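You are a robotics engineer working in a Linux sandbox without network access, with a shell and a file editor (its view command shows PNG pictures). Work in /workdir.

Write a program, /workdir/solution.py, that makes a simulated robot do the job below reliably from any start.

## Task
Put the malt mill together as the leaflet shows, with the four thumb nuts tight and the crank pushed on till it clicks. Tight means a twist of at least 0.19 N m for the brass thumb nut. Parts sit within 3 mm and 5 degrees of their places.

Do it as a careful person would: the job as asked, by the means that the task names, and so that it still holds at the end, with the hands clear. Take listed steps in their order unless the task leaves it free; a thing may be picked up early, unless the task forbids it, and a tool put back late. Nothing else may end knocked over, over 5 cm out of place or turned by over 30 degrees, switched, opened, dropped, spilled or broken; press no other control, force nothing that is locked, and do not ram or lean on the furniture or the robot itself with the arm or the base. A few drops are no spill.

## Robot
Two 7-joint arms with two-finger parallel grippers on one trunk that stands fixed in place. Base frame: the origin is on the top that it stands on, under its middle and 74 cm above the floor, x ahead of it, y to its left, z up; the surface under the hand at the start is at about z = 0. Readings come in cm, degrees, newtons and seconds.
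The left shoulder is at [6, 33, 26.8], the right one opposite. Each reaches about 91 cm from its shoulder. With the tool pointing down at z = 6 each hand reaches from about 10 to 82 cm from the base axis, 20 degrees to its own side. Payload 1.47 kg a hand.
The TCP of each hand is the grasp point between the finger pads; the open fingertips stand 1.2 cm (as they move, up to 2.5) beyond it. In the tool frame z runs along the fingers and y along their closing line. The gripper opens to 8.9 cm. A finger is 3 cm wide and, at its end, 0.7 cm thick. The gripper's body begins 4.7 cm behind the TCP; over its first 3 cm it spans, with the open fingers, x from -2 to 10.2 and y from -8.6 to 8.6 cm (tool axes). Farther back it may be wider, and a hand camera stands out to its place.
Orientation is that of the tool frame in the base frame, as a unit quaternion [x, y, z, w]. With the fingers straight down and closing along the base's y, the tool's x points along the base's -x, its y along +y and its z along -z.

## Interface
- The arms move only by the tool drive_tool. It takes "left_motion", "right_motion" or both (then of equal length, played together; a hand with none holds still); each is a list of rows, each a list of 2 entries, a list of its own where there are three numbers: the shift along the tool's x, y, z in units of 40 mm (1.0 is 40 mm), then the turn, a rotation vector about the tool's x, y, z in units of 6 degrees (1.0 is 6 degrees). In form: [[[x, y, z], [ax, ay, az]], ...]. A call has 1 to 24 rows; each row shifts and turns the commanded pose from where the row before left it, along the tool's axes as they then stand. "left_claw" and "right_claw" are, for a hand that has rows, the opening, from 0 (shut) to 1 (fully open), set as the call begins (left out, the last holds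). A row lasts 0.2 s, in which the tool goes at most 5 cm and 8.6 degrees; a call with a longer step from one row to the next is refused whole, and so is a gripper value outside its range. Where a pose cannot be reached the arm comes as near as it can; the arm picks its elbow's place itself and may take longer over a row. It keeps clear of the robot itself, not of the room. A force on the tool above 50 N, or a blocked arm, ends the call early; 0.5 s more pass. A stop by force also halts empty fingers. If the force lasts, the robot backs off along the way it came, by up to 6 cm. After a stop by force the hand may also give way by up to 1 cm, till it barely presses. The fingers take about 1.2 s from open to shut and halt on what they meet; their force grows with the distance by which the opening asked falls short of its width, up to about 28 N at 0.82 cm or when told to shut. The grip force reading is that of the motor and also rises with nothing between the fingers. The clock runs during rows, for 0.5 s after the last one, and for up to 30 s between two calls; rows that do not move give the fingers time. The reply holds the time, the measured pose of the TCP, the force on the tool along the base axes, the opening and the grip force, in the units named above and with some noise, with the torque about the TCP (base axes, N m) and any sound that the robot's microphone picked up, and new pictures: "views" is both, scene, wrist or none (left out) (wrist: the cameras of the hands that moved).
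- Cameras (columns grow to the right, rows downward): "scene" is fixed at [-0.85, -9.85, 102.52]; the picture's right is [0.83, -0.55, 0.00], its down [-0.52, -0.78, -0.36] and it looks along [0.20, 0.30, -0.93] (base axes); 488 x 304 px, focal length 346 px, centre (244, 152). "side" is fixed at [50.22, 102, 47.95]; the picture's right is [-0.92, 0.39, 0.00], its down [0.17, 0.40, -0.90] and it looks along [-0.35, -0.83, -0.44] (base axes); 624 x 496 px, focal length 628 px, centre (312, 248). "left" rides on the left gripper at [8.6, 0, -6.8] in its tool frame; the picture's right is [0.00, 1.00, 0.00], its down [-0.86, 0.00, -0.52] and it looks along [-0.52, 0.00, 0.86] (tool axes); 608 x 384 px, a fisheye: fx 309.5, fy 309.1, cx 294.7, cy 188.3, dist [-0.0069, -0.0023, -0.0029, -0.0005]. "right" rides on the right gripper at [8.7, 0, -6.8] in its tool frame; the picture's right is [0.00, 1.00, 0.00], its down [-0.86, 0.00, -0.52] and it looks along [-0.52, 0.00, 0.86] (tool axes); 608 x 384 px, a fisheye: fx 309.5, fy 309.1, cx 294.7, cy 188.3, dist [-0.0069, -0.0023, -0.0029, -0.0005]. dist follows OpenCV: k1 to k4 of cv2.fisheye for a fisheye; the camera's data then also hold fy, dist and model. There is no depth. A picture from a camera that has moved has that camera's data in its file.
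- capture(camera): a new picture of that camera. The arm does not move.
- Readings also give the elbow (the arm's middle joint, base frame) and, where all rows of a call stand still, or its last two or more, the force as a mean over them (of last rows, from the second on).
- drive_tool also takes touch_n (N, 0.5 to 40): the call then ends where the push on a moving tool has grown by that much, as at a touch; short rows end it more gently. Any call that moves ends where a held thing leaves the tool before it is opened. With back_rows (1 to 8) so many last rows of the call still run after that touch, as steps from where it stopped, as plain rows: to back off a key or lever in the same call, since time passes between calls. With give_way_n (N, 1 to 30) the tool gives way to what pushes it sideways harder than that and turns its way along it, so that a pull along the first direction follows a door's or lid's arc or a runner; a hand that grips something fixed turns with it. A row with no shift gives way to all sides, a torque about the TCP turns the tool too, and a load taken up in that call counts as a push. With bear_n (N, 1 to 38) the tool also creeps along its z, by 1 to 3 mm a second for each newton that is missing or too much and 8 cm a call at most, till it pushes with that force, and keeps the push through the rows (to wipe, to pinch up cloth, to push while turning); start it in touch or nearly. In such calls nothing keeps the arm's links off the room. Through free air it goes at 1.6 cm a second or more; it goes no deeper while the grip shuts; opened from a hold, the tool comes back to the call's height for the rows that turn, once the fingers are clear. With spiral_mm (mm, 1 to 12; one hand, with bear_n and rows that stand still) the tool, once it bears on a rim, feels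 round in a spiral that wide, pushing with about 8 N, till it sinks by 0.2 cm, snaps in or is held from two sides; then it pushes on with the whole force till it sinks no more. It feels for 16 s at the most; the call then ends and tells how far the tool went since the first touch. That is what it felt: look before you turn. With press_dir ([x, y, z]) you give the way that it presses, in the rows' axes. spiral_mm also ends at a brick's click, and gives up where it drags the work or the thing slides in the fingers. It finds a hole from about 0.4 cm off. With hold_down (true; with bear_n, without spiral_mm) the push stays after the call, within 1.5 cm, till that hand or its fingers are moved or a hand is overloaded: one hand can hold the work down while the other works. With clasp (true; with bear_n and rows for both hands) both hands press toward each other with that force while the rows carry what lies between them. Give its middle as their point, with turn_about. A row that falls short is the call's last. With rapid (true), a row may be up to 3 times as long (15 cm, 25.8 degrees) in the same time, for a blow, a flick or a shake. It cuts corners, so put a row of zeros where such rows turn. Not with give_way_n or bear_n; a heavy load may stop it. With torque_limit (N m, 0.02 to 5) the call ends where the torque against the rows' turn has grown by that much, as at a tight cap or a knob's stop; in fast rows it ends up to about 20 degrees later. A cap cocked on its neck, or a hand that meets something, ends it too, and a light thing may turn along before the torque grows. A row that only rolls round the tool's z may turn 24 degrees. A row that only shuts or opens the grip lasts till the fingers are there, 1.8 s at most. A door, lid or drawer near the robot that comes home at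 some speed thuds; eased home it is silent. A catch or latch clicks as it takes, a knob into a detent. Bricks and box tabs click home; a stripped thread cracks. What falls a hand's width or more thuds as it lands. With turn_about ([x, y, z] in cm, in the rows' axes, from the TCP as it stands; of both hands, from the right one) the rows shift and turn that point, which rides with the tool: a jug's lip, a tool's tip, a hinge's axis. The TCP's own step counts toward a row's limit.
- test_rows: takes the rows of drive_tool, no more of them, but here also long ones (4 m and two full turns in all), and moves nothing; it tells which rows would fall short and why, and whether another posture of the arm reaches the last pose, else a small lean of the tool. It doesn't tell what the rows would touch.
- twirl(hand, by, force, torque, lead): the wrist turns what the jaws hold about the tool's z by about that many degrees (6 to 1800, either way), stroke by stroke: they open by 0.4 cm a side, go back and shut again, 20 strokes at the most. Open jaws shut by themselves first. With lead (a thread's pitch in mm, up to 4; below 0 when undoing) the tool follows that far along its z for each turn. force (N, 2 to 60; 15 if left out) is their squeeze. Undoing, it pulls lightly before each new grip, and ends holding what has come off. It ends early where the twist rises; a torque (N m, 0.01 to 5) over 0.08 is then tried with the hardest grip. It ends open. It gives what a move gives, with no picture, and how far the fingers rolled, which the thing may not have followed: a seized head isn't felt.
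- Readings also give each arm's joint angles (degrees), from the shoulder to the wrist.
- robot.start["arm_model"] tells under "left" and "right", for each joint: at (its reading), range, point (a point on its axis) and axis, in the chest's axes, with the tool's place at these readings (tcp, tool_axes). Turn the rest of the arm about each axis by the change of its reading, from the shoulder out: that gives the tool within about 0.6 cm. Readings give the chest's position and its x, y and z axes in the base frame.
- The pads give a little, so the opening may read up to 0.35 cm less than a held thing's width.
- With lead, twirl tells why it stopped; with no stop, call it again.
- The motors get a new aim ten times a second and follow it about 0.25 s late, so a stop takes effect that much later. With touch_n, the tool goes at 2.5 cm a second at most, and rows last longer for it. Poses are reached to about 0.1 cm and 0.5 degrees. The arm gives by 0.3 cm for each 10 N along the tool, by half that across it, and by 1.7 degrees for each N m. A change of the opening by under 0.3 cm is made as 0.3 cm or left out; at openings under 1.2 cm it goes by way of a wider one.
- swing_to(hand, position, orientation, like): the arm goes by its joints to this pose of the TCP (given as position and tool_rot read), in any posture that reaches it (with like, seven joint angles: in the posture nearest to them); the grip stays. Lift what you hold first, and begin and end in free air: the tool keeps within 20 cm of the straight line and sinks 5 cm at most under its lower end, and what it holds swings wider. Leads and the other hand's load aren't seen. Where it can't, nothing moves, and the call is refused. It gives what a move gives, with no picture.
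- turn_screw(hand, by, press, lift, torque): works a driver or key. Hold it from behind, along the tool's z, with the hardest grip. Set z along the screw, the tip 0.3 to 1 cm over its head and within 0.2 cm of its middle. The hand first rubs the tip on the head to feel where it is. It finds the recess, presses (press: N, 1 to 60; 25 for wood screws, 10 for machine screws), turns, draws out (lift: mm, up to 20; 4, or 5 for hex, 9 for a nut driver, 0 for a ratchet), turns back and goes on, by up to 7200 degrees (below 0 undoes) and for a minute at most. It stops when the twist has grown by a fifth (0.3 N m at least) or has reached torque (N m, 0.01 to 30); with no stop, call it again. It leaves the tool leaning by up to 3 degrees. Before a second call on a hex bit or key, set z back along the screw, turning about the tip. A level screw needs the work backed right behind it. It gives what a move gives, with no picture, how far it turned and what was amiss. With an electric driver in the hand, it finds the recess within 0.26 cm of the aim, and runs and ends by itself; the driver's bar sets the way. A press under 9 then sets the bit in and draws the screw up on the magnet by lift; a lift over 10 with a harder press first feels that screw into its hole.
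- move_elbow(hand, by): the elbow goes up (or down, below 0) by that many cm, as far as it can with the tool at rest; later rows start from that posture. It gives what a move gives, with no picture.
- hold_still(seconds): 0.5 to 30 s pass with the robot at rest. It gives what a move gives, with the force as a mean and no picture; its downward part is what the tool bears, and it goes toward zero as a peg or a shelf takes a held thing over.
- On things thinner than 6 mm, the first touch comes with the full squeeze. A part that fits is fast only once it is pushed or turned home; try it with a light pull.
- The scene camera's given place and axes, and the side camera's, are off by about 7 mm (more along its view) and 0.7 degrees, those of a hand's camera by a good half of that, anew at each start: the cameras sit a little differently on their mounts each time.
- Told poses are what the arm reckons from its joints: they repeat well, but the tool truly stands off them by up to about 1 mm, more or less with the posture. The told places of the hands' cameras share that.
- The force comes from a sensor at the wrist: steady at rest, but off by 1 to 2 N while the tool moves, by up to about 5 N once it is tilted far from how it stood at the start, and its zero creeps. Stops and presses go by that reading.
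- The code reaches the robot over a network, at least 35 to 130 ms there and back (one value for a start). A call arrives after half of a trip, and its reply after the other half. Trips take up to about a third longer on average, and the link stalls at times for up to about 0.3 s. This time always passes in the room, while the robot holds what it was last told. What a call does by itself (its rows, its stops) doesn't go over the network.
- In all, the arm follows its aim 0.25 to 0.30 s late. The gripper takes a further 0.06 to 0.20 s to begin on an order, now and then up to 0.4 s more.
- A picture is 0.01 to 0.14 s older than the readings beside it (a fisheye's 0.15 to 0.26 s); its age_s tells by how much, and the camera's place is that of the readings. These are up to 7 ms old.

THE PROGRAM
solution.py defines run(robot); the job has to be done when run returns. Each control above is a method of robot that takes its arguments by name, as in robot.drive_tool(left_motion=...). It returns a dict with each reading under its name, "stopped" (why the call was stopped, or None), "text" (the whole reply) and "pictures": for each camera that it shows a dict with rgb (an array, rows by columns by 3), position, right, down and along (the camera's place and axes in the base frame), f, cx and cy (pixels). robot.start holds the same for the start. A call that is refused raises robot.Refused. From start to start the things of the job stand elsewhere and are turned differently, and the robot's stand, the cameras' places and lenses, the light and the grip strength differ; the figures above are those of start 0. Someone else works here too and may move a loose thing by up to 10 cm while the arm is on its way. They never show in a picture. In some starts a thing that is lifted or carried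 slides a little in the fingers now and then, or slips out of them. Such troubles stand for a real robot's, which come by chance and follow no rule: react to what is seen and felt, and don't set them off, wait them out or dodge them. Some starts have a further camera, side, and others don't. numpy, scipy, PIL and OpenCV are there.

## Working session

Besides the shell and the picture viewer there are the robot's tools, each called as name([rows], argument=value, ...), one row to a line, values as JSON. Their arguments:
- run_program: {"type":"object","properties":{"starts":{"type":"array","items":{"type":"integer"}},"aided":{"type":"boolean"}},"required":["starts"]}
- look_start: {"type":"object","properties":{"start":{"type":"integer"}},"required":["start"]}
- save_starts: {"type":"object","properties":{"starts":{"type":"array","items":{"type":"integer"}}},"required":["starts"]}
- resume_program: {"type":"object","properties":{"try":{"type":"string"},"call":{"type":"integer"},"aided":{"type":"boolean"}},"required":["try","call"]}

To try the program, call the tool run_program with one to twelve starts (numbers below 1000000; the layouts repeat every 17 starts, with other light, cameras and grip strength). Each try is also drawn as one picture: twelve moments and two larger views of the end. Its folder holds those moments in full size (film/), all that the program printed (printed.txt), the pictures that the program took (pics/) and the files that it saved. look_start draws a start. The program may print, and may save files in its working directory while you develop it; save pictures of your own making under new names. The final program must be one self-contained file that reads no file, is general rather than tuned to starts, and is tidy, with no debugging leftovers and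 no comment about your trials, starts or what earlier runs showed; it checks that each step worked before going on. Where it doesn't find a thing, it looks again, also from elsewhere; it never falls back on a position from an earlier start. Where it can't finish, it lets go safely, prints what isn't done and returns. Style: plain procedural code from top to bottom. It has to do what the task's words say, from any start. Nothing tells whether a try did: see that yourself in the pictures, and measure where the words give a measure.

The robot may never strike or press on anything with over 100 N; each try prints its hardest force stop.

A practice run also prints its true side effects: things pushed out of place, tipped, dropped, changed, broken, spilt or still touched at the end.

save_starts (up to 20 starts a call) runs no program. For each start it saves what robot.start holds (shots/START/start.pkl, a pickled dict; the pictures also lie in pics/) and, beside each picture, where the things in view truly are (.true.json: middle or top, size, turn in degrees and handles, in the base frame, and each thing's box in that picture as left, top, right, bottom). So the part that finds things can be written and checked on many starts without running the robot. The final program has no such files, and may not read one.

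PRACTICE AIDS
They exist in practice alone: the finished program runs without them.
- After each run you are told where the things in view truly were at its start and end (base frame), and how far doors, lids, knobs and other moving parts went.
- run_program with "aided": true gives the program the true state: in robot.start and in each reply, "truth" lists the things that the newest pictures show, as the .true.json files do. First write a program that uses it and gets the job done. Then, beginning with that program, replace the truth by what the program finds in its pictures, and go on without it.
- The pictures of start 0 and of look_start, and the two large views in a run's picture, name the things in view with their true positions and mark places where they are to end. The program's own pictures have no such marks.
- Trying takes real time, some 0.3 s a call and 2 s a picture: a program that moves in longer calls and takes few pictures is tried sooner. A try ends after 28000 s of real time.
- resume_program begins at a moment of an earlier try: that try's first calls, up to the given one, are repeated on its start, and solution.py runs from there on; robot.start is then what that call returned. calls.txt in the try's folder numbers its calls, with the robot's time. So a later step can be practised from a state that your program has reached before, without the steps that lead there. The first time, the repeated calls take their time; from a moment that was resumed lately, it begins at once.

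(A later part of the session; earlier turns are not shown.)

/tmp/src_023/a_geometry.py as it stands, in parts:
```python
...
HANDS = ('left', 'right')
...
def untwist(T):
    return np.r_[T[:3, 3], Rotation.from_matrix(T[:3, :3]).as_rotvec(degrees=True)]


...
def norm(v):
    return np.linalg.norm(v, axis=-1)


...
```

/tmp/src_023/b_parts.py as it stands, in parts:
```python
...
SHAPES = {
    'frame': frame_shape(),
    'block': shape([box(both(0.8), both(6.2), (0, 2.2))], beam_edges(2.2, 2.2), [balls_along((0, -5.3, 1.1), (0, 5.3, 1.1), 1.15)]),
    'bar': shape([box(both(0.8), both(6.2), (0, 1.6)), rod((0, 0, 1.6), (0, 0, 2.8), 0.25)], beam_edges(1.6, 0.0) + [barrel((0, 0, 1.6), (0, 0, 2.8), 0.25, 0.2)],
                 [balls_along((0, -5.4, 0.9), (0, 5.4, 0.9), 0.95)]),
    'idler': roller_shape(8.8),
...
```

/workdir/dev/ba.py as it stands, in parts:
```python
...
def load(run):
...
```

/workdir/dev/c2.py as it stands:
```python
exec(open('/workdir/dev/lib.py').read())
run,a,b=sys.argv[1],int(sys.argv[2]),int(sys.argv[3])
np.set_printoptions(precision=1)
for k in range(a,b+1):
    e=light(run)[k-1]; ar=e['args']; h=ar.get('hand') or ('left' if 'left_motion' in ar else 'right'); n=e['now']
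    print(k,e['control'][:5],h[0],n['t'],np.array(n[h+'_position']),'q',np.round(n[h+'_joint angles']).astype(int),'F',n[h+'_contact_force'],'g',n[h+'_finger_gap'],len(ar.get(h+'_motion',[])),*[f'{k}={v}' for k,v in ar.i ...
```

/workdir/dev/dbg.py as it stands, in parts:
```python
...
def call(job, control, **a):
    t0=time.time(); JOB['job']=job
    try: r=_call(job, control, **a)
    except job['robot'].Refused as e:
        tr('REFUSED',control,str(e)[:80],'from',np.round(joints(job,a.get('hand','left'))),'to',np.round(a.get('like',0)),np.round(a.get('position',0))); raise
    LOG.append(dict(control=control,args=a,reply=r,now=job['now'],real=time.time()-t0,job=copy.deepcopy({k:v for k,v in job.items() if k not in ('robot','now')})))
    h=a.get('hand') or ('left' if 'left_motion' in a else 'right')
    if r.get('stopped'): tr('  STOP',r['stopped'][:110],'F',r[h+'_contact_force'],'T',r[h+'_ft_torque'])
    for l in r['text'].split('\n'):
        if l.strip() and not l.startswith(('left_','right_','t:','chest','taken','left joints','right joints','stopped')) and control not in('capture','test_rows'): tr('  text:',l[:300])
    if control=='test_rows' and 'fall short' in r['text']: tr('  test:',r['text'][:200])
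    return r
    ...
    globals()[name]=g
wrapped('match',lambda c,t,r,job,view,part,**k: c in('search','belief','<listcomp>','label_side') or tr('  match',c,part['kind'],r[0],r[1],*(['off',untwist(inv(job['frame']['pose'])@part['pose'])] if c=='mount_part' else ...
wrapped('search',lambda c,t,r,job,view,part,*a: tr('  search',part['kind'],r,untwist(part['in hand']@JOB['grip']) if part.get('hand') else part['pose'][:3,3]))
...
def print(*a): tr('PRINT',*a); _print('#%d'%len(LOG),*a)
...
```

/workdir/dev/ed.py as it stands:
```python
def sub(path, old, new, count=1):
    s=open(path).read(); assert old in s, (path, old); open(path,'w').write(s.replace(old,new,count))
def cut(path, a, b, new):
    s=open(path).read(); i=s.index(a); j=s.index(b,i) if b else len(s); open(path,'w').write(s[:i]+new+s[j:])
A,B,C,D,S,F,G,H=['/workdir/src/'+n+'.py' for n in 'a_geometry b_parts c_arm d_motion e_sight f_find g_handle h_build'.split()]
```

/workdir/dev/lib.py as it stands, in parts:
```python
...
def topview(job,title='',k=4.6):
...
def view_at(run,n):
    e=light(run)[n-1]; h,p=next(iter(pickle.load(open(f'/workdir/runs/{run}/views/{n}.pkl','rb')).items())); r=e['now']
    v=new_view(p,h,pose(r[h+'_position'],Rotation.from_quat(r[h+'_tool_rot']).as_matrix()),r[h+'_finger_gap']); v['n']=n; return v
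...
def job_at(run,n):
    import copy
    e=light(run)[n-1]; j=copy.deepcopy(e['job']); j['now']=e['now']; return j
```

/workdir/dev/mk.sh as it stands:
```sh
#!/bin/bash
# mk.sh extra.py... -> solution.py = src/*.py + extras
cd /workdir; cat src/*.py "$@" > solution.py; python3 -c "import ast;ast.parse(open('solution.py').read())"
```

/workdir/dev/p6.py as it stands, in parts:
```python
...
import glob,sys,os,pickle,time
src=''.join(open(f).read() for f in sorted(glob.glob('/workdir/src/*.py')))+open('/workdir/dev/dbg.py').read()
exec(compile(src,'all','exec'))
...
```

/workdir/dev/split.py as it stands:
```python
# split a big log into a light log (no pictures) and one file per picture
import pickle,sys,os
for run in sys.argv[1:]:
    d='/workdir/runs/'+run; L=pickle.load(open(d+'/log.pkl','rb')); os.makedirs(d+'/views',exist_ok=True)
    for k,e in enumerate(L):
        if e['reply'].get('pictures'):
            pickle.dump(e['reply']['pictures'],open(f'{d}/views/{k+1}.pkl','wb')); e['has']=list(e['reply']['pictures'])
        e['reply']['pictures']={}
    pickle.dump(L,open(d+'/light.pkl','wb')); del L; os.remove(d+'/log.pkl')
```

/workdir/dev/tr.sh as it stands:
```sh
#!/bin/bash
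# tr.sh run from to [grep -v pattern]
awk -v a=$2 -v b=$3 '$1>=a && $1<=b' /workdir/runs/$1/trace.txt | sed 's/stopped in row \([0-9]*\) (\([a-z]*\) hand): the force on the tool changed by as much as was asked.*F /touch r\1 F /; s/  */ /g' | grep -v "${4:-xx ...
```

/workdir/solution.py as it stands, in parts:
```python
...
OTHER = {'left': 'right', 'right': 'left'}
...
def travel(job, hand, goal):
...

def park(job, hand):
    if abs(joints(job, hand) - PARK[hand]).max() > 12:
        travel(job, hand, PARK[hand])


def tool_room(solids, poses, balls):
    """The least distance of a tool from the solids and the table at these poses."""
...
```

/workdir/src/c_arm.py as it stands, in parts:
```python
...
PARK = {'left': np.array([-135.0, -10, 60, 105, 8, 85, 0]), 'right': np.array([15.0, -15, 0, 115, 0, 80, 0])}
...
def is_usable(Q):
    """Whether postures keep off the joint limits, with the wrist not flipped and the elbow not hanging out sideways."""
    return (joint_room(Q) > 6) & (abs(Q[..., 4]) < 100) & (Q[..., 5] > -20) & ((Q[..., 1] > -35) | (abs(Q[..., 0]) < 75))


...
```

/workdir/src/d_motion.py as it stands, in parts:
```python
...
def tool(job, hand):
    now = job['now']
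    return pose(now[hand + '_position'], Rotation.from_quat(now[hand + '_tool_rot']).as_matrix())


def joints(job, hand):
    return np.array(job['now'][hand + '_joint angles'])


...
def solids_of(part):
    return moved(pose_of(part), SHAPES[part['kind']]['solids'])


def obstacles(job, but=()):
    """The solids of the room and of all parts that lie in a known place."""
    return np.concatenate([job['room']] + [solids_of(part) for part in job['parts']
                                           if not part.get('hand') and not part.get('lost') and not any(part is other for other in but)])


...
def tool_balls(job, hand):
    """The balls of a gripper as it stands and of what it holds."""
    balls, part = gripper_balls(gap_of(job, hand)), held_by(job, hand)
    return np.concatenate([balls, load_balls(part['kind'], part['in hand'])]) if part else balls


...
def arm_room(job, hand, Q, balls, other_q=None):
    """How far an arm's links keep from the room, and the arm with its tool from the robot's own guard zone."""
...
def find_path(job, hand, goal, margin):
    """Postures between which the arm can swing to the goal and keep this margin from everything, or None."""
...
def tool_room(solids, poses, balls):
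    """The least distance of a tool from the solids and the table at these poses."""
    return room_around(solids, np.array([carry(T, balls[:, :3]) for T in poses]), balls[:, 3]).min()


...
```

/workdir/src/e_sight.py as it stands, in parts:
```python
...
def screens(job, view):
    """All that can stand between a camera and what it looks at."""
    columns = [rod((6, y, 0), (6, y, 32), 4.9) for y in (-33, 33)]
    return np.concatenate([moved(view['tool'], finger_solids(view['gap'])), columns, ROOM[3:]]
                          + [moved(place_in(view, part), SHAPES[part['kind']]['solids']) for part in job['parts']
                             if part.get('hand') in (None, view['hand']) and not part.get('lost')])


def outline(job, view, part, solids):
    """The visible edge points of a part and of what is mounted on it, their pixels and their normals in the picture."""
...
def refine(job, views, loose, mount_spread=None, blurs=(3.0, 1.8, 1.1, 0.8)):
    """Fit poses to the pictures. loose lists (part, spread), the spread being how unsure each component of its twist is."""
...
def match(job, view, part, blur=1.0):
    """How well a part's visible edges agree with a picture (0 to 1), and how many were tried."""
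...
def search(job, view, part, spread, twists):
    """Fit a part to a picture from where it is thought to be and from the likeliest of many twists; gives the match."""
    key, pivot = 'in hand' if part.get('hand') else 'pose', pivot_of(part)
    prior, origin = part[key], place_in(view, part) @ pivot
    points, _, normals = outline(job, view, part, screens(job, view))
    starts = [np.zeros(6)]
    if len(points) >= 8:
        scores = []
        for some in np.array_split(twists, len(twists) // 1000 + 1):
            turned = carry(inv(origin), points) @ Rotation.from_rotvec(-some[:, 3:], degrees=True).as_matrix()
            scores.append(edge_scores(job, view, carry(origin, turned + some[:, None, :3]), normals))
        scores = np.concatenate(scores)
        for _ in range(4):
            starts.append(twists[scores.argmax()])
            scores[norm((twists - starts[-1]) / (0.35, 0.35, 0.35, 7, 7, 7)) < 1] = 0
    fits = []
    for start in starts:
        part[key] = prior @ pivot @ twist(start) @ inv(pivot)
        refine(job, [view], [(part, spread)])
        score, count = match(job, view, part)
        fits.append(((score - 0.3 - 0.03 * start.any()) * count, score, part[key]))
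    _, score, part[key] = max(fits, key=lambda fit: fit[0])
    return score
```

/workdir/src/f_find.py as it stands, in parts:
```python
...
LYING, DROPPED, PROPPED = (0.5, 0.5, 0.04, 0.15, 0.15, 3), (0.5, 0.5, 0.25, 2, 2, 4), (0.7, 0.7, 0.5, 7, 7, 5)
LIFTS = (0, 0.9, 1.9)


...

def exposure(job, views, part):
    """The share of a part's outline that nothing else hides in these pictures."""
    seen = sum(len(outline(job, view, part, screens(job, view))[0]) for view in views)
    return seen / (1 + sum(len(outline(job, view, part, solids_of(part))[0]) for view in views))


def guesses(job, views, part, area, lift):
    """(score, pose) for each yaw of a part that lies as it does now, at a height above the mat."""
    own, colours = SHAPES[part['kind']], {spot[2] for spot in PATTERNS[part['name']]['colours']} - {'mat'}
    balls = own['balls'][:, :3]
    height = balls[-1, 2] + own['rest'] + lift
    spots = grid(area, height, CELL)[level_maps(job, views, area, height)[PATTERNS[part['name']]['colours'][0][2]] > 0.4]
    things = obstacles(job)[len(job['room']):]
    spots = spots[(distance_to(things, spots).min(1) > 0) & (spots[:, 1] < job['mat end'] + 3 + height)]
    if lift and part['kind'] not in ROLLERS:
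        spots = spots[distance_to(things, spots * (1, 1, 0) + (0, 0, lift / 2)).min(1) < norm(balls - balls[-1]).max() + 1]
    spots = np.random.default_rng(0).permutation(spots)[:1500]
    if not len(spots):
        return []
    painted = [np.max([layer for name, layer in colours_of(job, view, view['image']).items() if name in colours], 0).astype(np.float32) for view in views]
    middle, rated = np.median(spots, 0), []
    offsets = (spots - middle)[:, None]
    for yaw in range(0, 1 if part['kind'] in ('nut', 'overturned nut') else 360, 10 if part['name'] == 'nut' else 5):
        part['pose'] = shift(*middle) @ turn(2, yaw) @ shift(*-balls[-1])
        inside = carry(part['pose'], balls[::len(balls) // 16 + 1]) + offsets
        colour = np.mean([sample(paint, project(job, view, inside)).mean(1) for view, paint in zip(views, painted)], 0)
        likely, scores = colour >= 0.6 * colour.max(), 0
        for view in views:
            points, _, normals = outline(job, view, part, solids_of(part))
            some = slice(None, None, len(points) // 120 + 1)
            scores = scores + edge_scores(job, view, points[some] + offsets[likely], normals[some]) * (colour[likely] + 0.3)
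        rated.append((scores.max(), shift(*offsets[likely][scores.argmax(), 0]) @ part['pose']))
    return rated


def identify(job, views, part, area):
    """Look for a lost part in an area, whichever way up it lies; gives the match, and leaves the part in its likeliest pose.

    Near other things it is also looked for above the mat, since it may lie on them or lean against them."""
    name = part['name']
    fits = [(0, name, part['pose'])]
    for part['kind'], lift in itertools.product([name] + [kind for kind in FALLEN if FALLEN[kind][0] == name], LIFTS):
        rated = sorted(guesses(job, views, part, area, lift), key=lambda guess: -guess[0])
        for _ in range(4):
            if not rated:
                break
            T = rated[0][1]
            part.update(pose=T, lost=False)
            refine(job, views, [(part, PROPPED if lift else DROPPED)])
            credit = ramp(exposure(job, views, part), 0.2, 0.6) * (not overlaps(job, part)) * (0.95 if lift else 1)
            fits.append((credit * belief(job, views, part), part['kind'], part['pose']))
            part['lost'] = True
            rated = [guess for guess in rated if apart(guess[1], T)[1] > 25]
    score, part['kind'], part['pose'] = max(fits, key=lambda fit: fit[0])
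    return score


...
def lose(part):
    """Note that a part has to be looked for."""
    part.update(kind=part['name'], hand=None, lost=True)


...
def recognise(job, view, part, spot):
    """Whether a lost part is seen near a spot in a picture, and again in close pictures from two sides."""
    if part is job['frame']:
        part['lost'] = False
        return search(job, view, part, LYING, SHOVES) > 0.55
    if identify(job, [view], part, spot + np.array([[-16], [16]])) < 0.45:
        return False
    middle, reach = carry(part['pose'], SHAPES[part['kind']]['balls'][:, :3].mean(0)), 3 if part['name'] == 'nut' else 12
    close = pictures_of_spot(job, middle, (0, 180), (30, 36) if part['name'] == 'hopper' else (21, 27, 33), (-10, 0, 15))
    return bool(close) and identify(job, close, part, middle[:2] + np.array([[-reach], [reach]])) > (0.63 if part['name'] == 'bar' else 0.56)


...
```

View /workdir/v/a.png

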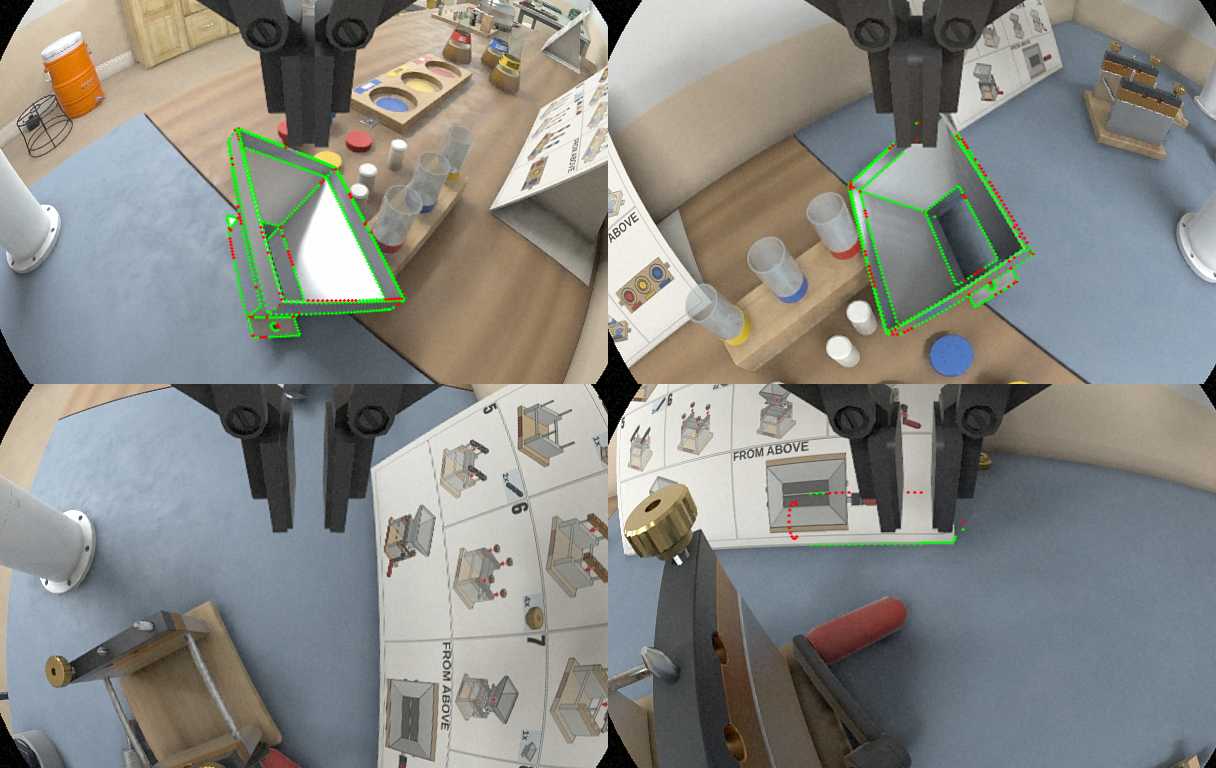

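```bash
cd /workdir && cat > /tmp/e.py <<'E'
exec(open('/workdir/dev/ed.py').read())
cut(F,"def exposure(","def guesses(",'''def exposure(job, views, part):
    """How fully these pictures show a part (0 to 1): neither hidden by other things nor cut off by their borders."""
    seen = sum(len(outline(job, view, part, screens(job, view))[0]) for view in views)
    in_sight = sum(len(outline(job, view, part, solids_of(part))[0]) for view in views)
    return seen / max(in_sight, 0.25 * len(views) * len(SHAPES[part['kind']]['edges']))


''')
cut(F,"        for _ in range(4):\n            if not rated:","            credit =",'''        for rank in range(4):
            if not rated:
                break
            T = rated[0][1]
            part.update(pose=T, lost=False)
            for view in views if name in ('hopper', 'crank') and lift == LIFTS[1] and rank < 2 else ():
                search(job, view, part, PROPPED, TUMBLES)
            refine(job, views, [(part, PROPPED if lift else DROPPED)])
''')
sub(F,"LIFTS = (0, 0.9, 1.9)","LIFTS = (0, 0.9, 1.9)\nTUMBLES = np.random.default_rng(0).uniform(-1, 1, (12000, 6)) * (2, 2, 1.5, 22, 22, 15)")
sub(F,"""            score, count = match(job, view, part)
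            part['pose'] = before
            if score < 0.3 and count > len(SHAPES[part['kind']]['edges']) / 4:
                lose(part)""","""            if match(job, view, part)[0] < 0.3:
                lose(part)
            part['pose'] = before""")
E
python3 /tmp/e.py; cat > dev/i2.py <<'E'
exec(open('/workdir/dev/lib.py').read())
for run,ns,name,P in (('170',(256,),'drive',(22.9,-10.8)),('174',(377,),'idler',(24.9,-8.4)),('174',(725,),'drive',(21.2,1.6)),('179',(248,),'drive',(21.3,-9.6)),('174',(3164,),'hopper',(34,55)),('174',(3171,),'hopper',(34,55)),('174',(3180,3182),'hopper',(34,55)),
    *[('174',(n,),'crank',(36,4)) for n in (3703,3872,3874,3877)],('170',(134,),'block',(17.8,45)),('179',(2085,),'nut',(36.8,-1)),('170',(1886,),'nut',(17,7))):
    run='023_start'+run; job=job_at(run,ns[0]); V=[view_at(run,n) for n in ns]
    part=min((p for p in job['parts'] if p['name']==name and not p.get('on')),key=lambda p:norm(p['pose'][:2,3]-P)); part.update(lost=True,hand=None)
    t=time.time(); s=identify(job,V,part,np.array(P)+np.array([[-16],[16]])); part['lost']=False
    print(run,ns,'%.2f'%s,part['kind'],untwist(part['pose']).round(1),'exp %.2f'%exposure(job,V,part),'%.1fs'%(time.time()-t),flush=True)
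E
OMP_NUM_THREADS=1 python3 dev/i2.py; cat /tmp/fakeall.txt
```

```text
023_start170 (256,) 0.73 drive [  23.    -9.6    2.7    2.1    0.1 -103.2] exp 1.00 1.0s
023_start174 (377,) 0.70 idler [ 26.   -8.1   2.    1.1  -0.6 100.9] exp 0.94 1.1s
023_start174 (725,) 0.70 drive [ 21.    2.8   1.6  -1.   -1.4 -82. ] exp 0.85 1.2s
023_start179 (248,) 0.69 drive [ 21.2  -8.4   3.2   2.8   2.1 -86. ] exp 0.99 1.0s
023_start174 (3164,) 0.42 hopper on its side [33.  60.4  3.1  9.3  1.7 66.8] exp 1.00 15.0s
023_start174 (3171,) 0.46 hopper on its side [ 33.8  57.5   3.5 -12.2  36.1  67.2] exp 1.00 14.7s
023_start174 (3180, 3182) 0.70 hopper on its side [ 35.   58.    1.7  14.8 -24.2  62. ] exp 0.94 29.8s
023_start174 (3703,) 0.00 crank [ 33.9  -1.4   1.2   0.    0.  -77.3] exp 0.00 0.1s
023_start174 (3872,) 0.38 crank [ 51.   12.6   2.6  -8.3   6.9 168. ] exp 0.91 1.7s
023_start174 (3874,) 0.25 overturned crank [ 45.3   1.3   2.2  -3.3  -2.9 175.6] exp 0.49 1.4s
023_start174 (3877,) 0.74 crank [ 30.4   6.8   3.3  10.2  15.6 -45.9] exp 1.00 2.3s
023_start170 (134,) 0.45 block [17.7 45.2 -0.2 -1.8  1.4 85.3] exp 0.90 3.0s
023_start179 (2085,) 0.70 nut on its rim [36.8 -1.   1.2  0.1 -0.6 24.7] exp 1.00 1.3s
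023_start170 (1886,) 0.88 nut [17.   7.3 -0.  -0.4  0.7  0.4] exp 1.00 1.2s
      1 layout 0 sim 599 real 41 takes 14 fake 0 frame [29. 15.] -60
      1 layout 1 sim 593 real 51 takes 15 fake 0 frame [30. 19.] -84
      1 Mishap: no free way for the left arm
      1 layout 2 sim 631 real 89 takes 16 fake 1 frame [28. 19.] -42
      1 layout 3 sim 624 real 132 takes 15 fake 0 frame [27. 15.] -60
      1 layout 4 sim 585 real 51 takes 14 fake 0 frame [29. 15.] -60
      1 layout 5 sim 650 real 79 takes 16 fake 0 frame [28. 16.] -60
      1 layout 6 sim 613 real 82 takes 15 fake 0 frame [28. 14.] -60
      1 layout 7 sim 610 real 42 takes 15 fake 0 frame [34. 23.] -66
      1 layout 8 sim 652 real 40 takes 17 fake 6 frame [32. 21.] -78
      1 layout 9 sim 572 real 35 takes 13 fake 0 frame [29. 15.] -60
      1 layout 10 sim 583 real 48 takes 14 fake 0 frame [28. 13.] -66
      1 layout 11 sim 657 real 85 takes 16 fake 0 frame [28. 17.] -48
      1 layout 12 sim 587 real 45 takes 14 fake 0 frame [29. 16.] -60
      1 layout 13 sim 619 real 55 takes 15 fake 0 frame [30. 15.] -60
      1 layout 14 sim 567 real 52 takes 14 fake 0 frame [31. 19.] -78
      1 layout 15 sim 720 real 41 takes 18 fake 0 frame [27. 14.] -78
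      1 layout 16 sim 608 real 55 takes 15 fake 0 frame [32. 22.] -78
```

```bash
cd /workdir && python3 - <<'E'
exec(open('/workdir/dev/ed.py').read())
sub(F,"np.array([[-16], [16]])) < 0.45:","np.array([[-16], [16]])) < (0.4 if part['name'] == 'hopper' else 0.45):")
E
grep -B3 FAKE fake/8/trace.txt | cut -c1-170 | head -24; grep -B6 -A8 FAKE fake/2/trace.txt | cut -c1-170; grep -h " path " fake/*/trace.txt | awk '$5<3' | awk '{print $4,$5,($6=="None"?"None":"ok")}' | sort | uniq -c
```

```text
  46    61   plan plan_from block [ 7.3 20.5] ('right', 32, 'pitch 15', array([30.8, 26.9])) 0.4s
  47    63   path right 1.80 4 0.3s
  55    76   took block right 1.60 0
  55    76   FAKE arm room 0.43 ['drive', 'glide', 'g', 'bring', 'lift_and_carry']
--
  63    91   plan plan_from block [26.5 44. ] ('left', 20, 'pitch 30', array([33.2, 15.1])) 0.6s
  63    91   plan plan_relocation block [ 6.7 40.8] ('left', 42, 'pitch 30', array([26.5, 44. ])) 0.5s
  70   104   took block left 1.60 0
  70   104   FAKE arm room 0.21 ['drive', 'glide', 'g', 'bring', 'relocate']
  70   104   FAKE arm room 0.32 ['drive', 'glide', 'g', 'bring', 'relocate']
  71   105   FAKE arm room 0.32 ['drive', 'glide', 'g', 'bring', 'relocate']
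  71   105   FAKE arm room 0.27 ['drive', 'glide', 'g', 'bring', 'relocate']
  72   106   FAKE arm room 0.45 ['drive', 'glide', 'g', 'bring', 'relocate']
  50    62   plan plan_from block [33.6 46.3] ('left', 29, 'pitch 15', array([23.5, 23. ])) 0.7s
  57    73   took block left 1.60 0
  64    87   inserted [ 0.   0.  -0.3 -0.   0.   0. ] F [0. 0. 0.] T [0, 0, 0]
  66    89 STEP mount_part block
  66    89   plan plan_from block [13.6 40.1] ('left', 33, 'pitch 30', array([32.5, 15. ])) 0.4s
  74   101   took block left 1.60 0
  74   101   FAKE arm room 0.36 ['drive', 'glide', 'g', 'bring', 'lift_and_carry']
  80   113   inserted [ 0.   0.  -0.3 -0.   0.   0. ] F [0. 0. 0.] T [0, 0, 0]
  82   116 STEP mount_part idler
  82   116   plan plan_from idler [26.5 -1.9] ('right', 12, 'pitch 0', array([29.1, 20.2])) 0.2s
  90   129   took idler right 3.00 0
  96   140   inserted [ 0.  -0.  -0.3  0.  -0.  -0. ] F [0. 0. 0.] T [0, 0, 0]
  98   143 STEP mount_part drive
  98   143   plan plan_from drive [19.5 -2.5] ('left', 13, 'pitch 0', array([26.9, 17.8])) 0.2s
 108   160   took drive left 3.00 0
      1 left 0.80 None
      1 left 1.80 None
      4 left 1.80 ok
     10 right 1.80 ok
```

```bash
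cd /workdir && tail -12 fake/2/trace.txt | cut -c1-170; cat > /tmp/t.py <<'E'
exec(open('/workdir/dev/lib.py').read())
job=pickle.load(open('/workdir/fake/2/first.pkl','rb'))
for h in HANDS:
    q=joints(job,h); b=tool_balls(job,h); print(h,q.round(),tool(job,h)[:3,3],tool(job,h)[:3,2],'arm',arm_room(job,h,q[None],b),'tool',tool_room(obstacles(job),[tool(job,h)],b), is_usable(q))
    for m in (3,1.8): t=time.time(); p=find_path(job,h,PARK[h],m); print(m,p and len(p),time.time()-t)
cv2.imwrite('/workdir/v/a.png',topview(job))
E
python3 /tmp/t.py
```

```text
 318   591 STEP mount_crank 
 318   591   plan plan_from crank [35.05  9.96] ('left', 16, 'pitch 15', array([34.1, 11.4])) 0.1s
 326   602   took crank left 2.40 0
 331   609   inserted [-0.1 -0.  -0.   0.  -0.   0. ] F [0. 0. 0.] T [0, 0, 0]
 336   620   HELD [-0.43 -7.33  6.  ] [ 0.39  0.17 -0.91] right room [4.09]
 337   623   hold right [0 0 0] [-0.43 -7.33  6.  ] 0.8s
 338   624   text: heard: snap
 339   624   text: heard: snap
 344   631   path left 1.80 None 1.4s
 344   631   path left 0.80 None 3.2s
 344   631 PRINT Mishap: no free way for the left arm
 344   631 PRINT The mill is put together.
left [ 30.  10.   1. 108.  -3.  76. -10.] [45.448 11.094 19.618] [-0.192  0.173 -0.966] arm [2.753] tool 5.943127822875977 True
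3 None 0.8723104000091553
1.8 None 1.39772629737854
right [ 46.  -8.  36. 136. -27.  40. -11.] [17.328 11.531 18.687] [ 0.389  0.165 -0.906] arm [2.753] tool 3.0601776123046873 True
3 3 0.18283414840698242
1.8 2 0.13774323463439941
```

```bash
cd /workdir && python3 - <<'E'
exec(open('/workdir/dev/ed.py').read())
sub(D,'''def park(job, hand):
    if abs(joints(job, hand) - PARK[hand]).max() > 12:
''','''def park(job, hand):
    """Swing an arm out of the way; the other one goes first if it bars the way."""
    if abs(joints(job, hand) - PARK[hand]).max() > 12:
        if not find_path(job, hand, PARK[hand], 0.8):
            travel(job, OTHER[hand], PARK[OTHER[hand]])
''')
sub('/workdir/dev/dbg.py',"    t0=time.time(); JOB['job']=job\n","    t0=time.time(); JOB['job']=job\n    if job['now']['t']>2000: raise RuntimeError('dev time cap')\n")
sub('/workdir/dev/dbg.py',"c in('search','belief','<listcomp>','label_side')","c in('search','belief','<listcomp>','label_side') or (c=='review' and r[0]>0.4)")
E
OMP_NUM_THREADS=1 python3 dev/p6.py 2 2>&1 | tail -2; dev/mk.sh dev/dbg.py; python3 -m pyflakes solution.py 2>/dev/null | head; cp -r src /tmp/src_024
```

```text
#350 The mill is put together.
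layout 2 sim 643 real 59 takes 16 fake 1 frame [28. 19.] -42
```

run_program(starts=[204,205,208,212])

```text
start 204: the program ran to its end; ended at 466 s after 259 calls; force stops 0; side effects: none; picture: runs/024_start204/film.png
truly, at the start (base frame, cm): mill frame middle [33.3, 16.6, 7.3], turned 94.0 degrees; bronze bearing block middle [20.6, 33.4, 1.1], turned -56.0 degrees; black bearing bar middle [36.3, 33.8, 1.4], turned 90.0 degrees; bronze bearing block middle [17.9, 45.5, 1.1], turned 85.0 degrees; black bearing bar middle [36.1, 38.5, 1.4], turned -100.0 degrees; long drive roller middle [21.9, -10.5, 2.2], turned 169.0 degrees; short idler roller middle [29.0, -10.7, 2.2], turned 169.0 degrees; grain hopper middle [40.4, 54.5, 5.0], turned 32.0 degrees; brass thumb nut middle [5.9, -7.8, 0.9], turned 116.0 degrees; brass thumb nut middle [10.0, 16.8, 0.9], turned -28.0 degrees; brass thumb nut middle [5.8, 10.8, 0.9], turned -66.0 degrees; brass thumb nut middle [17.0, 7.4, 0.9], turned 160.0 degrees; red handled crank middle [41.3, -3.8, 1.2], turned -25.0 degrees; mill leaflet middle [59.1, 22.0, 13.3], turned -90.0 degrees; roller cradle middle [25.5, -10.0, 1.1], turned -101.0 degrees; red banded airlock middle [42.2, 68.5, 5.5], turned 90.0 degrees
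truly, at the end (base frame, cm): mill frame middle [28.5, 15.2, 7.3], turned -59.0 degrees; bronze bearing block middle [25.4, 20.4, 9.9], turned -59.0 degrees; black bearing bar middle [25.4, 20.4, 13.5], turned 120.0 degrees; bronze bearing block middle [31.5, 10.1, 9.9], turned -59.0 degrees; black bearing bar middle [36.1, 38.5, 1.4], turned -100.0 degrees; long drive roller middle [27.8, 13.3, 11.0], turned 31.0 degrees; short idler roller middle [29.7, 16.2, 11.0], turned -150.0 degrees; grain hopper middle [40.4, 54.5, 5.0], turned 32.0 degrees; brass thumb nut middle [5.9, -7.8, 0.9], turned 116.0 degrees; brass thumb nut middle [10.0, 16.8, 0.9], turned -28.0 degrees; brass thumb nut middle [5.8, 10.8, 0.9], turned -66.0 degrees; brass thumb nut middle [17.0, 7.4, 0.9], turned 160.0 degrees; red handled crank middle [41.3, -3.8, 1.2], turned -25.0 degrees; red bung middle [20.7, 75.5, 1.6], turned 90.0 degrees; yellow bung middle [20.7, 68.5, 1.6], turned 90.0 degrees; blue bung middle [20.7, 82.5, 1.6], turned 90.0 degrees
#173 Mishap: a bar does not lie on its block
#185 Mishap: a bar does not lie on its block
#197 Mishap: a bar does not lie on its block
#209 Mishap: a bar does not lie on its block
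#221 Mishap: a bar does not lie on its block
#233 Mishap: a bar does not lie on its block
#245 Mishap: a bar does not lie on its block
#257 Mishap: a bar does not lie on its block
#259 Not done: bar pressed down, bearing bar, bar pressed down, thumb nut, thumb nut, thumb nut, thumb nut, nut tightened, nut tightened, nut tightened, nut tightened, hopper, crank

start 205: the program ran to its end; ended at 1291 s after 689 calls; force stops 0; side effects: none; picture: runs/024_start205/film.png
truly, at the start (base frame, cm): mill frame middle [27.8, 21.1, 7.3], turned 3.0 degrees; bronze bearing block middle [9.2, 12.5, 1.1], turned -33.0 degrees; black bearing bar middle [39.3, 8.0, 1.4], turned 87.0 degrees; bronze bearing block middle [42.6, 28.6, 1.1], turned -8.0 degrees; black bearing bar middle [39.7, 40.0, 1.4], turned -66.0 degrees; long drive roller middle [17.9, -5.7, 2.2], turned -167.0 degrees; short idler roller middle [24.4, -2.9, 2.2], turned -167.0 degrees; grain hopper middle [42.4, 52.2, 5.0], turned -1.0 degrees; brass thumb nut middle [43.7, 16.2, 0.9], turned -84.0 degrees; brass thumb nut middle [23.5, 33.8, 0.9], turned 90.0 degrees; brass thumb nut middle [8.1, 24.7, 0.9], turned 27.0 degrees; brass thumb nut middle [30.3, 35.9, 0.9], turned -126.0 degrees; red handled crank middle [36.0, -10.0, 1.2], turned 9.0 degrees; mill leaflet middle [59.0, 20.8, 13.3], turned -89.0 degrees; roller cradle middle [21.0, -3.7, 1.1], turned -77.0 degrees; red banded airlock middle [42.2, 68.5, 5.5], turned 90.0 degrees
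truly, at the end (base frame, cm): mill frame middle [29.9, 19.0, 7.3], turned -84.0 degrees; bronze bearing block middle [30.5, 13.0, 9.9], turned -84.0 degrees; black bearing bar middle [29.4, 24.9, 12.4], turned 96.0 degrees; bronze bearing block middle [29.3, 24.9, 9.9], turned -85.0 degrees; black bearing bar middle [30.5, 13.1, 12.4], turned -84.0 degrees; long drive roller middle [28.5, 17.5, 11.0], turned -175.0 degrees; short idler roller middle [31.5, 19.0, 11.0], turned 5.0 degrees; grain hopper middle [29.8, 18.9, 17.6], turned -84.0 degrees; brass thumb nut middle [35.3, 13.5, 13.4], turned -109.0 degrees; brass thumb nut middle [25.8, 12.5, 13.4], turned 16.0 degrees; brass thumb nut middle [34.1, 25.4, 13.4], turned 84.0 degrees; brass thumb nut middle [24.5, 24.4, 13.4], turned 160.0 degrees; red handled crank middle [29.8, 4.8, 7.3], turned 6.0 degrees; red bung middle [20.7, 75.5, 1.6], turned 90.0 degrees; yellow bung middle [20.7, 68.5, 1.6], turned 90.0 degrees; blue bung middle [20.7, 82.5, 1.6], turned 90.0 degrees
#202 Mishap: the left arm was stopped on its way
#339 Mishap: the nut has slipped out of the fingers
#422 Mishap: the nut on its rim has slipped out of the fingers
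#688 The mill is put together.

start 208: the program ran to its end; ended at 1130 s after 583 calls; force stops 0; side effects: none; picture: runs/024_start208/film.png
truly, at the start (base frame, cm): mill frame middle [28.5, 20.1, 7.3], turned -93.0 degrees; bronze bearing block middle [6.5, 19.6, 1.1], turned -142.0 degrees; black bearing bar middle [36.9, 36.1, 1.4], turned -46.0 degrees; bronze bearing block middle [20.9, 38.3, 1.1], turned 25.0 degrees; black bearing bar middle [42.5, 10.0, 1.4], turned -31.0 degrees; long drive roller middle [18.2, -10.6, 2.2], turned -170.0 degrees; short idler roller middle [24.9, -8.2, 2.2], turned -170.0 degrees; grain hopper middle [34.3, 55.3, 5.0], turned 155.0 degrees; brass thumb nut middle [15.0, 25.2, 0.9], turned 175.0 degrees; brass thumb nut middle [44.2, 26.5, 0.9], turned -106.0 degrees; brass thumb nut middle [51.8, -3.8, 0.9], turned 4.0 degrees; brass thumb nut middle [12.6, 5.1, 0.9], turned -86.0 degrees; red handled crank middle [35.3, -9.3, 1.2], turned -2.0 degrees; red banded airlock middle [42.2, 68.5, 5.5], turned 90.0 degrees; white airlock bell middle [34.7, 68.5, 2.1], turned 90.0 degrees; blue banded airlock middle [42.2, 75.5, 5.5], turned 90.0 degrees
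truly, at the end (base frame, cm): mill frame middle [29.1, 15.2, 7.3], turned -59.0 degrees; bronze bearing block middle [26.1, 20.4, 9.9], turned 120.0 degrees; black bearing bar middle [26.1, 20.4, 12.4], turned -60.0 degrees; bronze bearing block middle [32.2, 10.1, 9.9], turned -60.0 degrees; black bearing bar middle [32.2, 10.1, 12.4], turned -60.0 degrees; long drive roller middle [28.5, 13.3, 11.0], turned -149.0 degrees; short idler roller middle [30.5, 16.1, 11.0], turned -149.0 degrees; grain hopper middle [29.2, 15.3, 17.6], turned 121.0 degrees; brass thumb nut middle [30.2, 22.8, 13.4], turned 113.0 degrees; brass thumb nut middle [36.3, 12.5, 13.4], turned -98.0 degrees; brass thumb nut middle [28.0, 7.6, 13.4], turned -50.0 degrees; brass thumb nut middle [21.9, 17.9, 13.4], turned -75.0 degrees; red handled crank middle [34.9, 2.2, 7.3], turned -150.0 degrees; yellow dust cap middle [28.0, 75.5, 0.6], turned 90.0 degrees; blue dust cap middle [28.0, 68.5, 0.6], turned 90.0 degrees; white airlock bell middle [34.7, 75.5, 2.1], turned 90.0 degrees
#104 Mishap: the idler has slipped out of the fingers
#291 Mishap: the nut has slipped out of the fingers
#517 Mishap: the right arm was stopped on its way
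#582 The mill is put together.

start 212: the program ran to its end; ended at 1334 s after 674 calls; force stops 0; side effects: none; picture: runs/024_start212/film.png
truly, at the start (base frame, cm): mill frame middle [26.6, 27.1, 7.3], turned 116.0 degrees; bronze bearing block middle [6.7, 40.8, 1.1], turned -80.0 degrees; black bearing bar middle [36.4, 45.1, 1.4], turned -117.0 degrees; bronze bearing block middle [7.3, 20.5, 1.1], turned 179.0 degrees; black bearing bar middle [10.2, 49.0, 1.4], turned 91.0 degrees; long drive roller middle [14.7, 2.4, 2.2], turned -180.0 degrees; short idler roller middle [21.7, 3.7, 2.2], turned -180.0 degrees; grain hopper middle [37.8, 60.0, 5.0], turned -26.0 degrees; brass thumb nut middle [-1.8, 7.4, 0.9], turned 107.0 degrees; brass thumb nut middle [43.1, 0.8, 0.9], turned 53.0 degrees; brass thumb nut middle [32.6, 7.3, 0.9], turned -3.0 degrees; brass thumb nut middle [28.8, 12.5, 0.9], turned -77.0 degrees; red handled crank middle [32.7, -3.8, 1.2], turned 9.0 degrees; mill leaflet middle [54.1, 27.0, 13.3], turned -90.0 degrees; roller cradle middle [18.1, 3.7, 1.1], turned -90.0 degrees; red banded airlock middle [37.2, 73.5, 5.5], turned 90.0 degrees
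truly, at the end (base frame, cm): mill frame middle [31.9, 21.2, 7.3], turned -79.0 degrees; bronze bearing block middle [33.1, 15.3, 9.9], turned 101.0 degrees; black bearing bar middle [30.8, 27.0, 12.4], turned -79.0 degrees; bronze bearing block middle [30.8, 27.1, 9.9], turned 101.0 degrees; black bearing bar middle [33.1, 15.3, 12.4], turned 101.0 degrees; long drive roller middle [30.7, 19.5, 11.0], turned -169.0 degrees; short idler roller middle [33.6, 21.4, 11.0], turned -169.0 degrees; grain hopper middle [31.9, 21.1, 17.6], turned -79.0 degrees; brass thumb nut middle [35.5, 28.0, 13.4], turned 156.0 degrees; brass thumb nut middle [37.8, 16.2, 13.4], turned 42.0 degrees; brass thumb nut middle [28.4, 14.4, 13.4], turned -2.0 degrees; brass thumb nut middle [26.0, 26.1, 13.4], turned -59.0 degrees; red handled crank middle [33.2, 7.0, 7.3], turned 12.0 degrees; yellow bung middle [15.7, 73.5, 1.6], turned 90.0 degrees; red banded airlock middle [37.2, 73.5, 5.5], turned 90.0 degrees; white airlock bell middle [29.7, 73.5, 2.1], turned 90.0 degrees
#105 Mishap: the block is not where it was
#334 Mishap: the fingers cannot get round the nut
#604 Mishap: the crank has not clicked home
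#673 The mill is put together.
```

```bash
cd /workdir; dev/tr.sh 024_start204 145 200 "xxx" | cut -c1-170; python3 dev/split.py 024_start204 024_start205 024_start208 024_start212; python3 dev/c2.py 024_start204 156 174
```

```text
 146 286 match take bar 0.78 182 [36.29 33.77 -0.01] 89.9
 149 289 match take bar 0.80 172 [36.25 33.77 -0.02] 90.0
 151 292 took bar left 1.59 27.90
 156 298 search bar 0.73 [-0.08 0.04 0. 0.11 -0.2 0.13]
 156 298 match sight_frame frame 0.63 534 [28.48 15.08 -0. ] -59.2
 158 301 search bar 0.71 [-0.08 0.05 0. 0.16 -0.23 0.11]
 158 301 match sight_frame frame 0.63 549 [28.51 15.09 0.03] -59.2
 160 305 STOP touch r9 F [-0.7, 0.4, 0.4] T [-0.09, -0.06, 0.02]
 160 305 inserted [-0.1 -0.03 1.25 0.16 0.1 0.06] F [-0.7 -0.39 0.4 ] T [-0.09, -0.06, 0.02]
 163 308 match mount_part bar 0.50 177 off [ -6.06 0.11 11.33 0.57 -2.49 -179.91]
 163 308 STEP press_bar (-6.0, 0)
 166 314 STOP touch r12 F [-0.3, 0.2, 0.2] T [-0.04, 0.01, -0.01]
 166 314 pressed z 1.14
 169 319 STOP touch r12 F [-0.8, 0.6, 0.9] T [-0.09, -0.09, -0.01]
 169 319 pressed z 1.26
 172 324 STOP touch r12 F [-0.3, -0.2, 0.0] T [0.02, -0.05, -0.01]
 172 324 pressed z 1.16
 173 325 PRINT Mishap: a bar does not lie on its block
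 178 336 STOP touch r12 F [-1.0, 0.6, 0.6] T [-0.02, -0.05, -0.01]
 178 336 pressed z 1.12
 181 342 STOP touch r12 F [-1.1, 1.0, 1.1] T [-0.07, -0.11, 0.0]
 181 342 pressed z 1.25
 184 346 STOP touch r12 F [-0.4, 0.6, -0.4] T [-0.09, -0.07, -0.02]
 184 346 pressed z 1.16
 185 347 PRINT Mishap: a bar does not lie on its block
 190 355 STOP touch r12 F [-1.2, 0.8, 0.7] T [-0.05, -0.09, -0.01]
 190 355 pressed z 1.13
 193 360 STOP touch r12 F [-1.0, 0.8, 0.7] T [-0.02, -0.1, 0.0]
 193 360 pressed z 1.24
 196 365 STOP touch r12 F [-0.8, 0.1, -0.6] T [-0.02, -0.12, -0.01]
 196 365 pressed z 1.13
 197 366 PRINT Mishap: a bar does not lie on its block
156 drive l 298.3 [25.8 20.7 21.6] q [ 29 -42  -7 153   8  77  52] F [-0.2, 0.1, -1.4] g 1.59 1 views=wrist 
157 drive l 300.4 [26.  20.7 18.6] q [ 28 -40  -7 157   8  71  51] F [-0.4, 0.1, -1.1] g 1.59 6 touch_n=6 
158 drive l 301.2 [26.  20.7 18.6] q [ 28 -40  -7 157   8  71  51] F [-0.2, 0.2, -1.0] g 1.59 1 views=wrist 
159 drive l 302.2 [25.9 20.7 18.6] q [ 28 -40  -7 158   8  71  51] F [-0.5, 0.3, -1.2] g 1.59 1 touch_n=6 
160 drive l 304.9 [26.  20.6 15.5] q [ 28 -37  -7 161   9  64  50] F [-0.7, 0.4, 0.4] g 1.59 9 touch_n=8 stopped in row 9 (left hand): the force on the tool changed 
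161 drive l 306.1 [26.  20.6 15.5] q [ 28 -37  -7 161   9  64  50] F [-0.5, 0.4, -0.1] g 2.73 1 left_claw=0.30405405405405406 
162 drive l 307.6 [27.5 21.6 22.3] q [ 27 -39  -8 151   7  77  50] F [-0.5, 0.1, -0.7] g 2.73 4 
163 drive l 308.4 [27.5 21.6 22.3] q [ 27 -39  -8 151   7  77  50] F [-0.4, 0.2, -0.7] g 2.73 1 views=wrist 
164 drive l 309.9 [27.5 21.5 22.3] q [ 27 -39  -8 151   7  77  50] F [-0.6, 0.1, -0.3] g 0.0 1 left_claw=0.0 
165 swing l 311.0 [23.3 19.  20. ] q [ 36 -54   3 162   2  71  68] F [-0.3, 0.4, -0.4] g 0.0 0 
166 drive l 314.1 [23.4 18.9 16.2] q [ 36 -51   4 168   3  63  68] F [-0.3, 0.2, 0.2] g 0.0 14 touch_n=6 stopped in row 12 (left hand): the force on the tool changed
167 drive l 315.1 [23.2 19.1 20.1] q [ 35 -54   4 162   3  71  67] F [-0.7, 0.2, -0.5] g 0.0 2 
168 swing l 316.0 [27.4 21.5 20. ] q [ 29 -47   0 160   0  67  59] F [-0.3, -0.1, 0.1] g 0.0 0 
169 drive l 319.0 [27.5 21.5 16.3] q [ 28 -45   0 165   0  60  59] F [-0.8, 0.6, 0.9] g 0.0 14 touch_n=6 stopped in row 12 (left hand): the force on the tool changed
170 drive l 320.0 [27.3 21.5 20.1] q [ 28 -48   0 160   0  68  59] F [-0.4, 0.3, -0.1] g 0.0 2 
171 swing l 321.0 [23.3 19.  20. ] q [ 36 -54   3 162   2  71  68] F [-0.2, 0.0, 0.0] g 0.0 0 
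172 drive l 323.9 [23.3 19.  16.2] q [ 36 -51   4 168   3  63  68] F [-0.3, -0.2, 0.0] g 0.0 14 touch_n=6 stopped in row 12 (left hand): the force on the tool changed
173 drive l 324.9 [23.2 19.1 20.1] q [ 35 -54   3 162   3  71  67] F [-0.3, 0.4, -0.5] g 0.0 2 
174 swing l 330.2 [27.5 19.1 25. ] q [  45  -29  -17  138    2   87 -149] F [-0.8, 0.3, -0.7] g 0.0 0 
```

```bash
cd /workdir && dev/tr.sh 024_start205 196 215 "xxx" | cut -c1-190 | head -20; dev/tr.sh 024_start208 510 525 "xxx" | cut -c1-190| head -14;  dev/tr.sh 024_start212 98 125 "xxx" | cut -c1-170| head -20; dev/tr.sh 024_start212 326 345 "xxx" | cut -c1-170| head -14
```

```text
 197 341 match take nut 0.77 62 [43.74 16.16 0.02] -118.5
 199 344 took nut left 2.48 27.60
 202 348 STOP stopped (left hand): the held thing left the tool; the commanded pose is now the measured one F [0.6, 0.3, 2.4] T [-0.04, 0.06, -0.01]
 202 348 text: heard: thud
 202 348 PRINT Mishap: the left arm was stopped on its way
 205 354 identify 1 nut 0.82 [41.16 17.31 0.15] -0 1.1s
 210 364 identify 2 nut 0.79 [41.12 17.21 0.08] -0 0.7s
 210 364 plan plan_from nut [30.26 35.86] ('left', 38, 'pitch 0', array([24.5, 24.5])) 0.3s
 210 364 plan plan_from nut [41.12 17.21] None 0.0s
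 210 364 plan plan_from nut [23.5 33.76] None 0.0s
 210 364 plan plan_from nut [ 8.09 24.71] None 0.0s
 215 372 match take nut 0.79 60 [30.26 35.84 -0.01] -90.4
 510 1032 match take crank 0.76 149 [31.65 -4.6 1.28] -91.5
 513 1035 match take crank 0.68 127 [31.65 -4.64 1.32] -91.5
 515 1038 took crank right 2.39 28.60
 517 1041 STOP stopped (right hand): the held thing left the tool; the commanded pose is now the measured one F [-1.4, 2.2, 2.0] T [-0.23, -0.13, -0.03]
 517 1041 PRINT Mishap: the right arm was stopped on its way
 522 1047 search crank 0.69 [29.42 -8.2 1.58]
 522 1047 search crank 0.55 [ 47.28 -14.03 1.27]
 522 1047 search overturned crank 0.39 [24.84 -4.94 2.7 ]
 522 1047 search overturned crank 0.29 [40.62 -3.76 0.94]
 522 1047 identify 1 crank 0.70 [29.33 -8.3 1.1 ] -69 2.1s
 98 189 match mount_part block 0.82 182 off [-6.04 -0.01 8.78 0.19 0.11 -0.05]
 98 189 STEP mount_part block
 98 189 plan plan_from block [ 6.76 40.79] None 0.1s
 98 189 plan plan_from block [26.5 44. ] ('left', 20, 'pitch 30', array([33.2, 15.4])) 0.6s
 98 189 plan plan_relocation block [ 6.76 40.79] ('left', 41, 'pitch 30', array([26.5, 44. ])) 0.5s
 98 189 path right 0.80 1 0.0s
 102 200 match take block 0.88 197 [ 6.78 40.77 -0.03] 100.0
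 105 203 match take block 0.11 143 [ 6.72 40.75 -0.07] 100.0
 105 203 PRINT Mishap: the block is not where it was
 111 213 identify 1 overturned block 0.89 [-2.48 39.69 1.95] -171 2.6s
 121 232 identify 2 block 0.82 [-2.42 39.45 -0.18] -81 5.5s
 121 232 plan plan_from block [-2.42 39.45] ('left', 39, 'pitch 30', array([33.2, 15.4])) 0.3s
 124 242 match take block 0.84 234 [-2.37 39.59 -0.09] -80.6
 326 560 STOP stopped in row 1 (right hand): it sank and bears again, or is held from two sides; the commanded pose is now t F [1.0, -0.5, 0.9] T [-0.04, 0.17, 0.01]
 326 560 text: the right tool went since the first touch: [-0.04, 0.05, -0.01]
 326 560 inserted [ 0.13 -0.08 -0.02 0.34 -0.64 -0.33] F [0.69 0.88 0.9 ] T [-0.04, 0.17, 0.01]
 329 563 match mount_part nut 0.75 60 off [ 5.95 -4.82 13.25 -0. 0.18 -29.96]
 329 563 STEP mount_part nut
 329 563 plan plan_from nut [-1.82 7.5 ] None 0.0s
 329 563 plan plan_from nut [17.5 -8.5] ('left', 15, 'pitch 0', array([35.5, 27.8])) 0.4s
 329 563 plan plan_relocation nut [-1.82 7.5 ] None 0.1s
 329 563 plan plan_relocation nut [-1.82 7.5 ] ('right', 20, 'pitch 15', array([17.5, -8.5])) 0.5s
 333 570 match take nut 0.86 65 [-1.89 7.24 -0.04] -119.9
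 334 570 test: right hand would fall short: row 3, 4 (row 3: the arm would meet the robot's body; short by 0.8 cm and 0.0 degrees; no clear posture reaches the last pose 
 334 570 PRINT Mishap: the fingers cannot get round the nut
 338 578 plan plan_from nut [-1.89 7.24] None 0.0s
 338 578 plan plan_from nut [17.5 -8.5] ('left', 15, 'pitch 0', array([35.5, 27.8])) 0.5s
```

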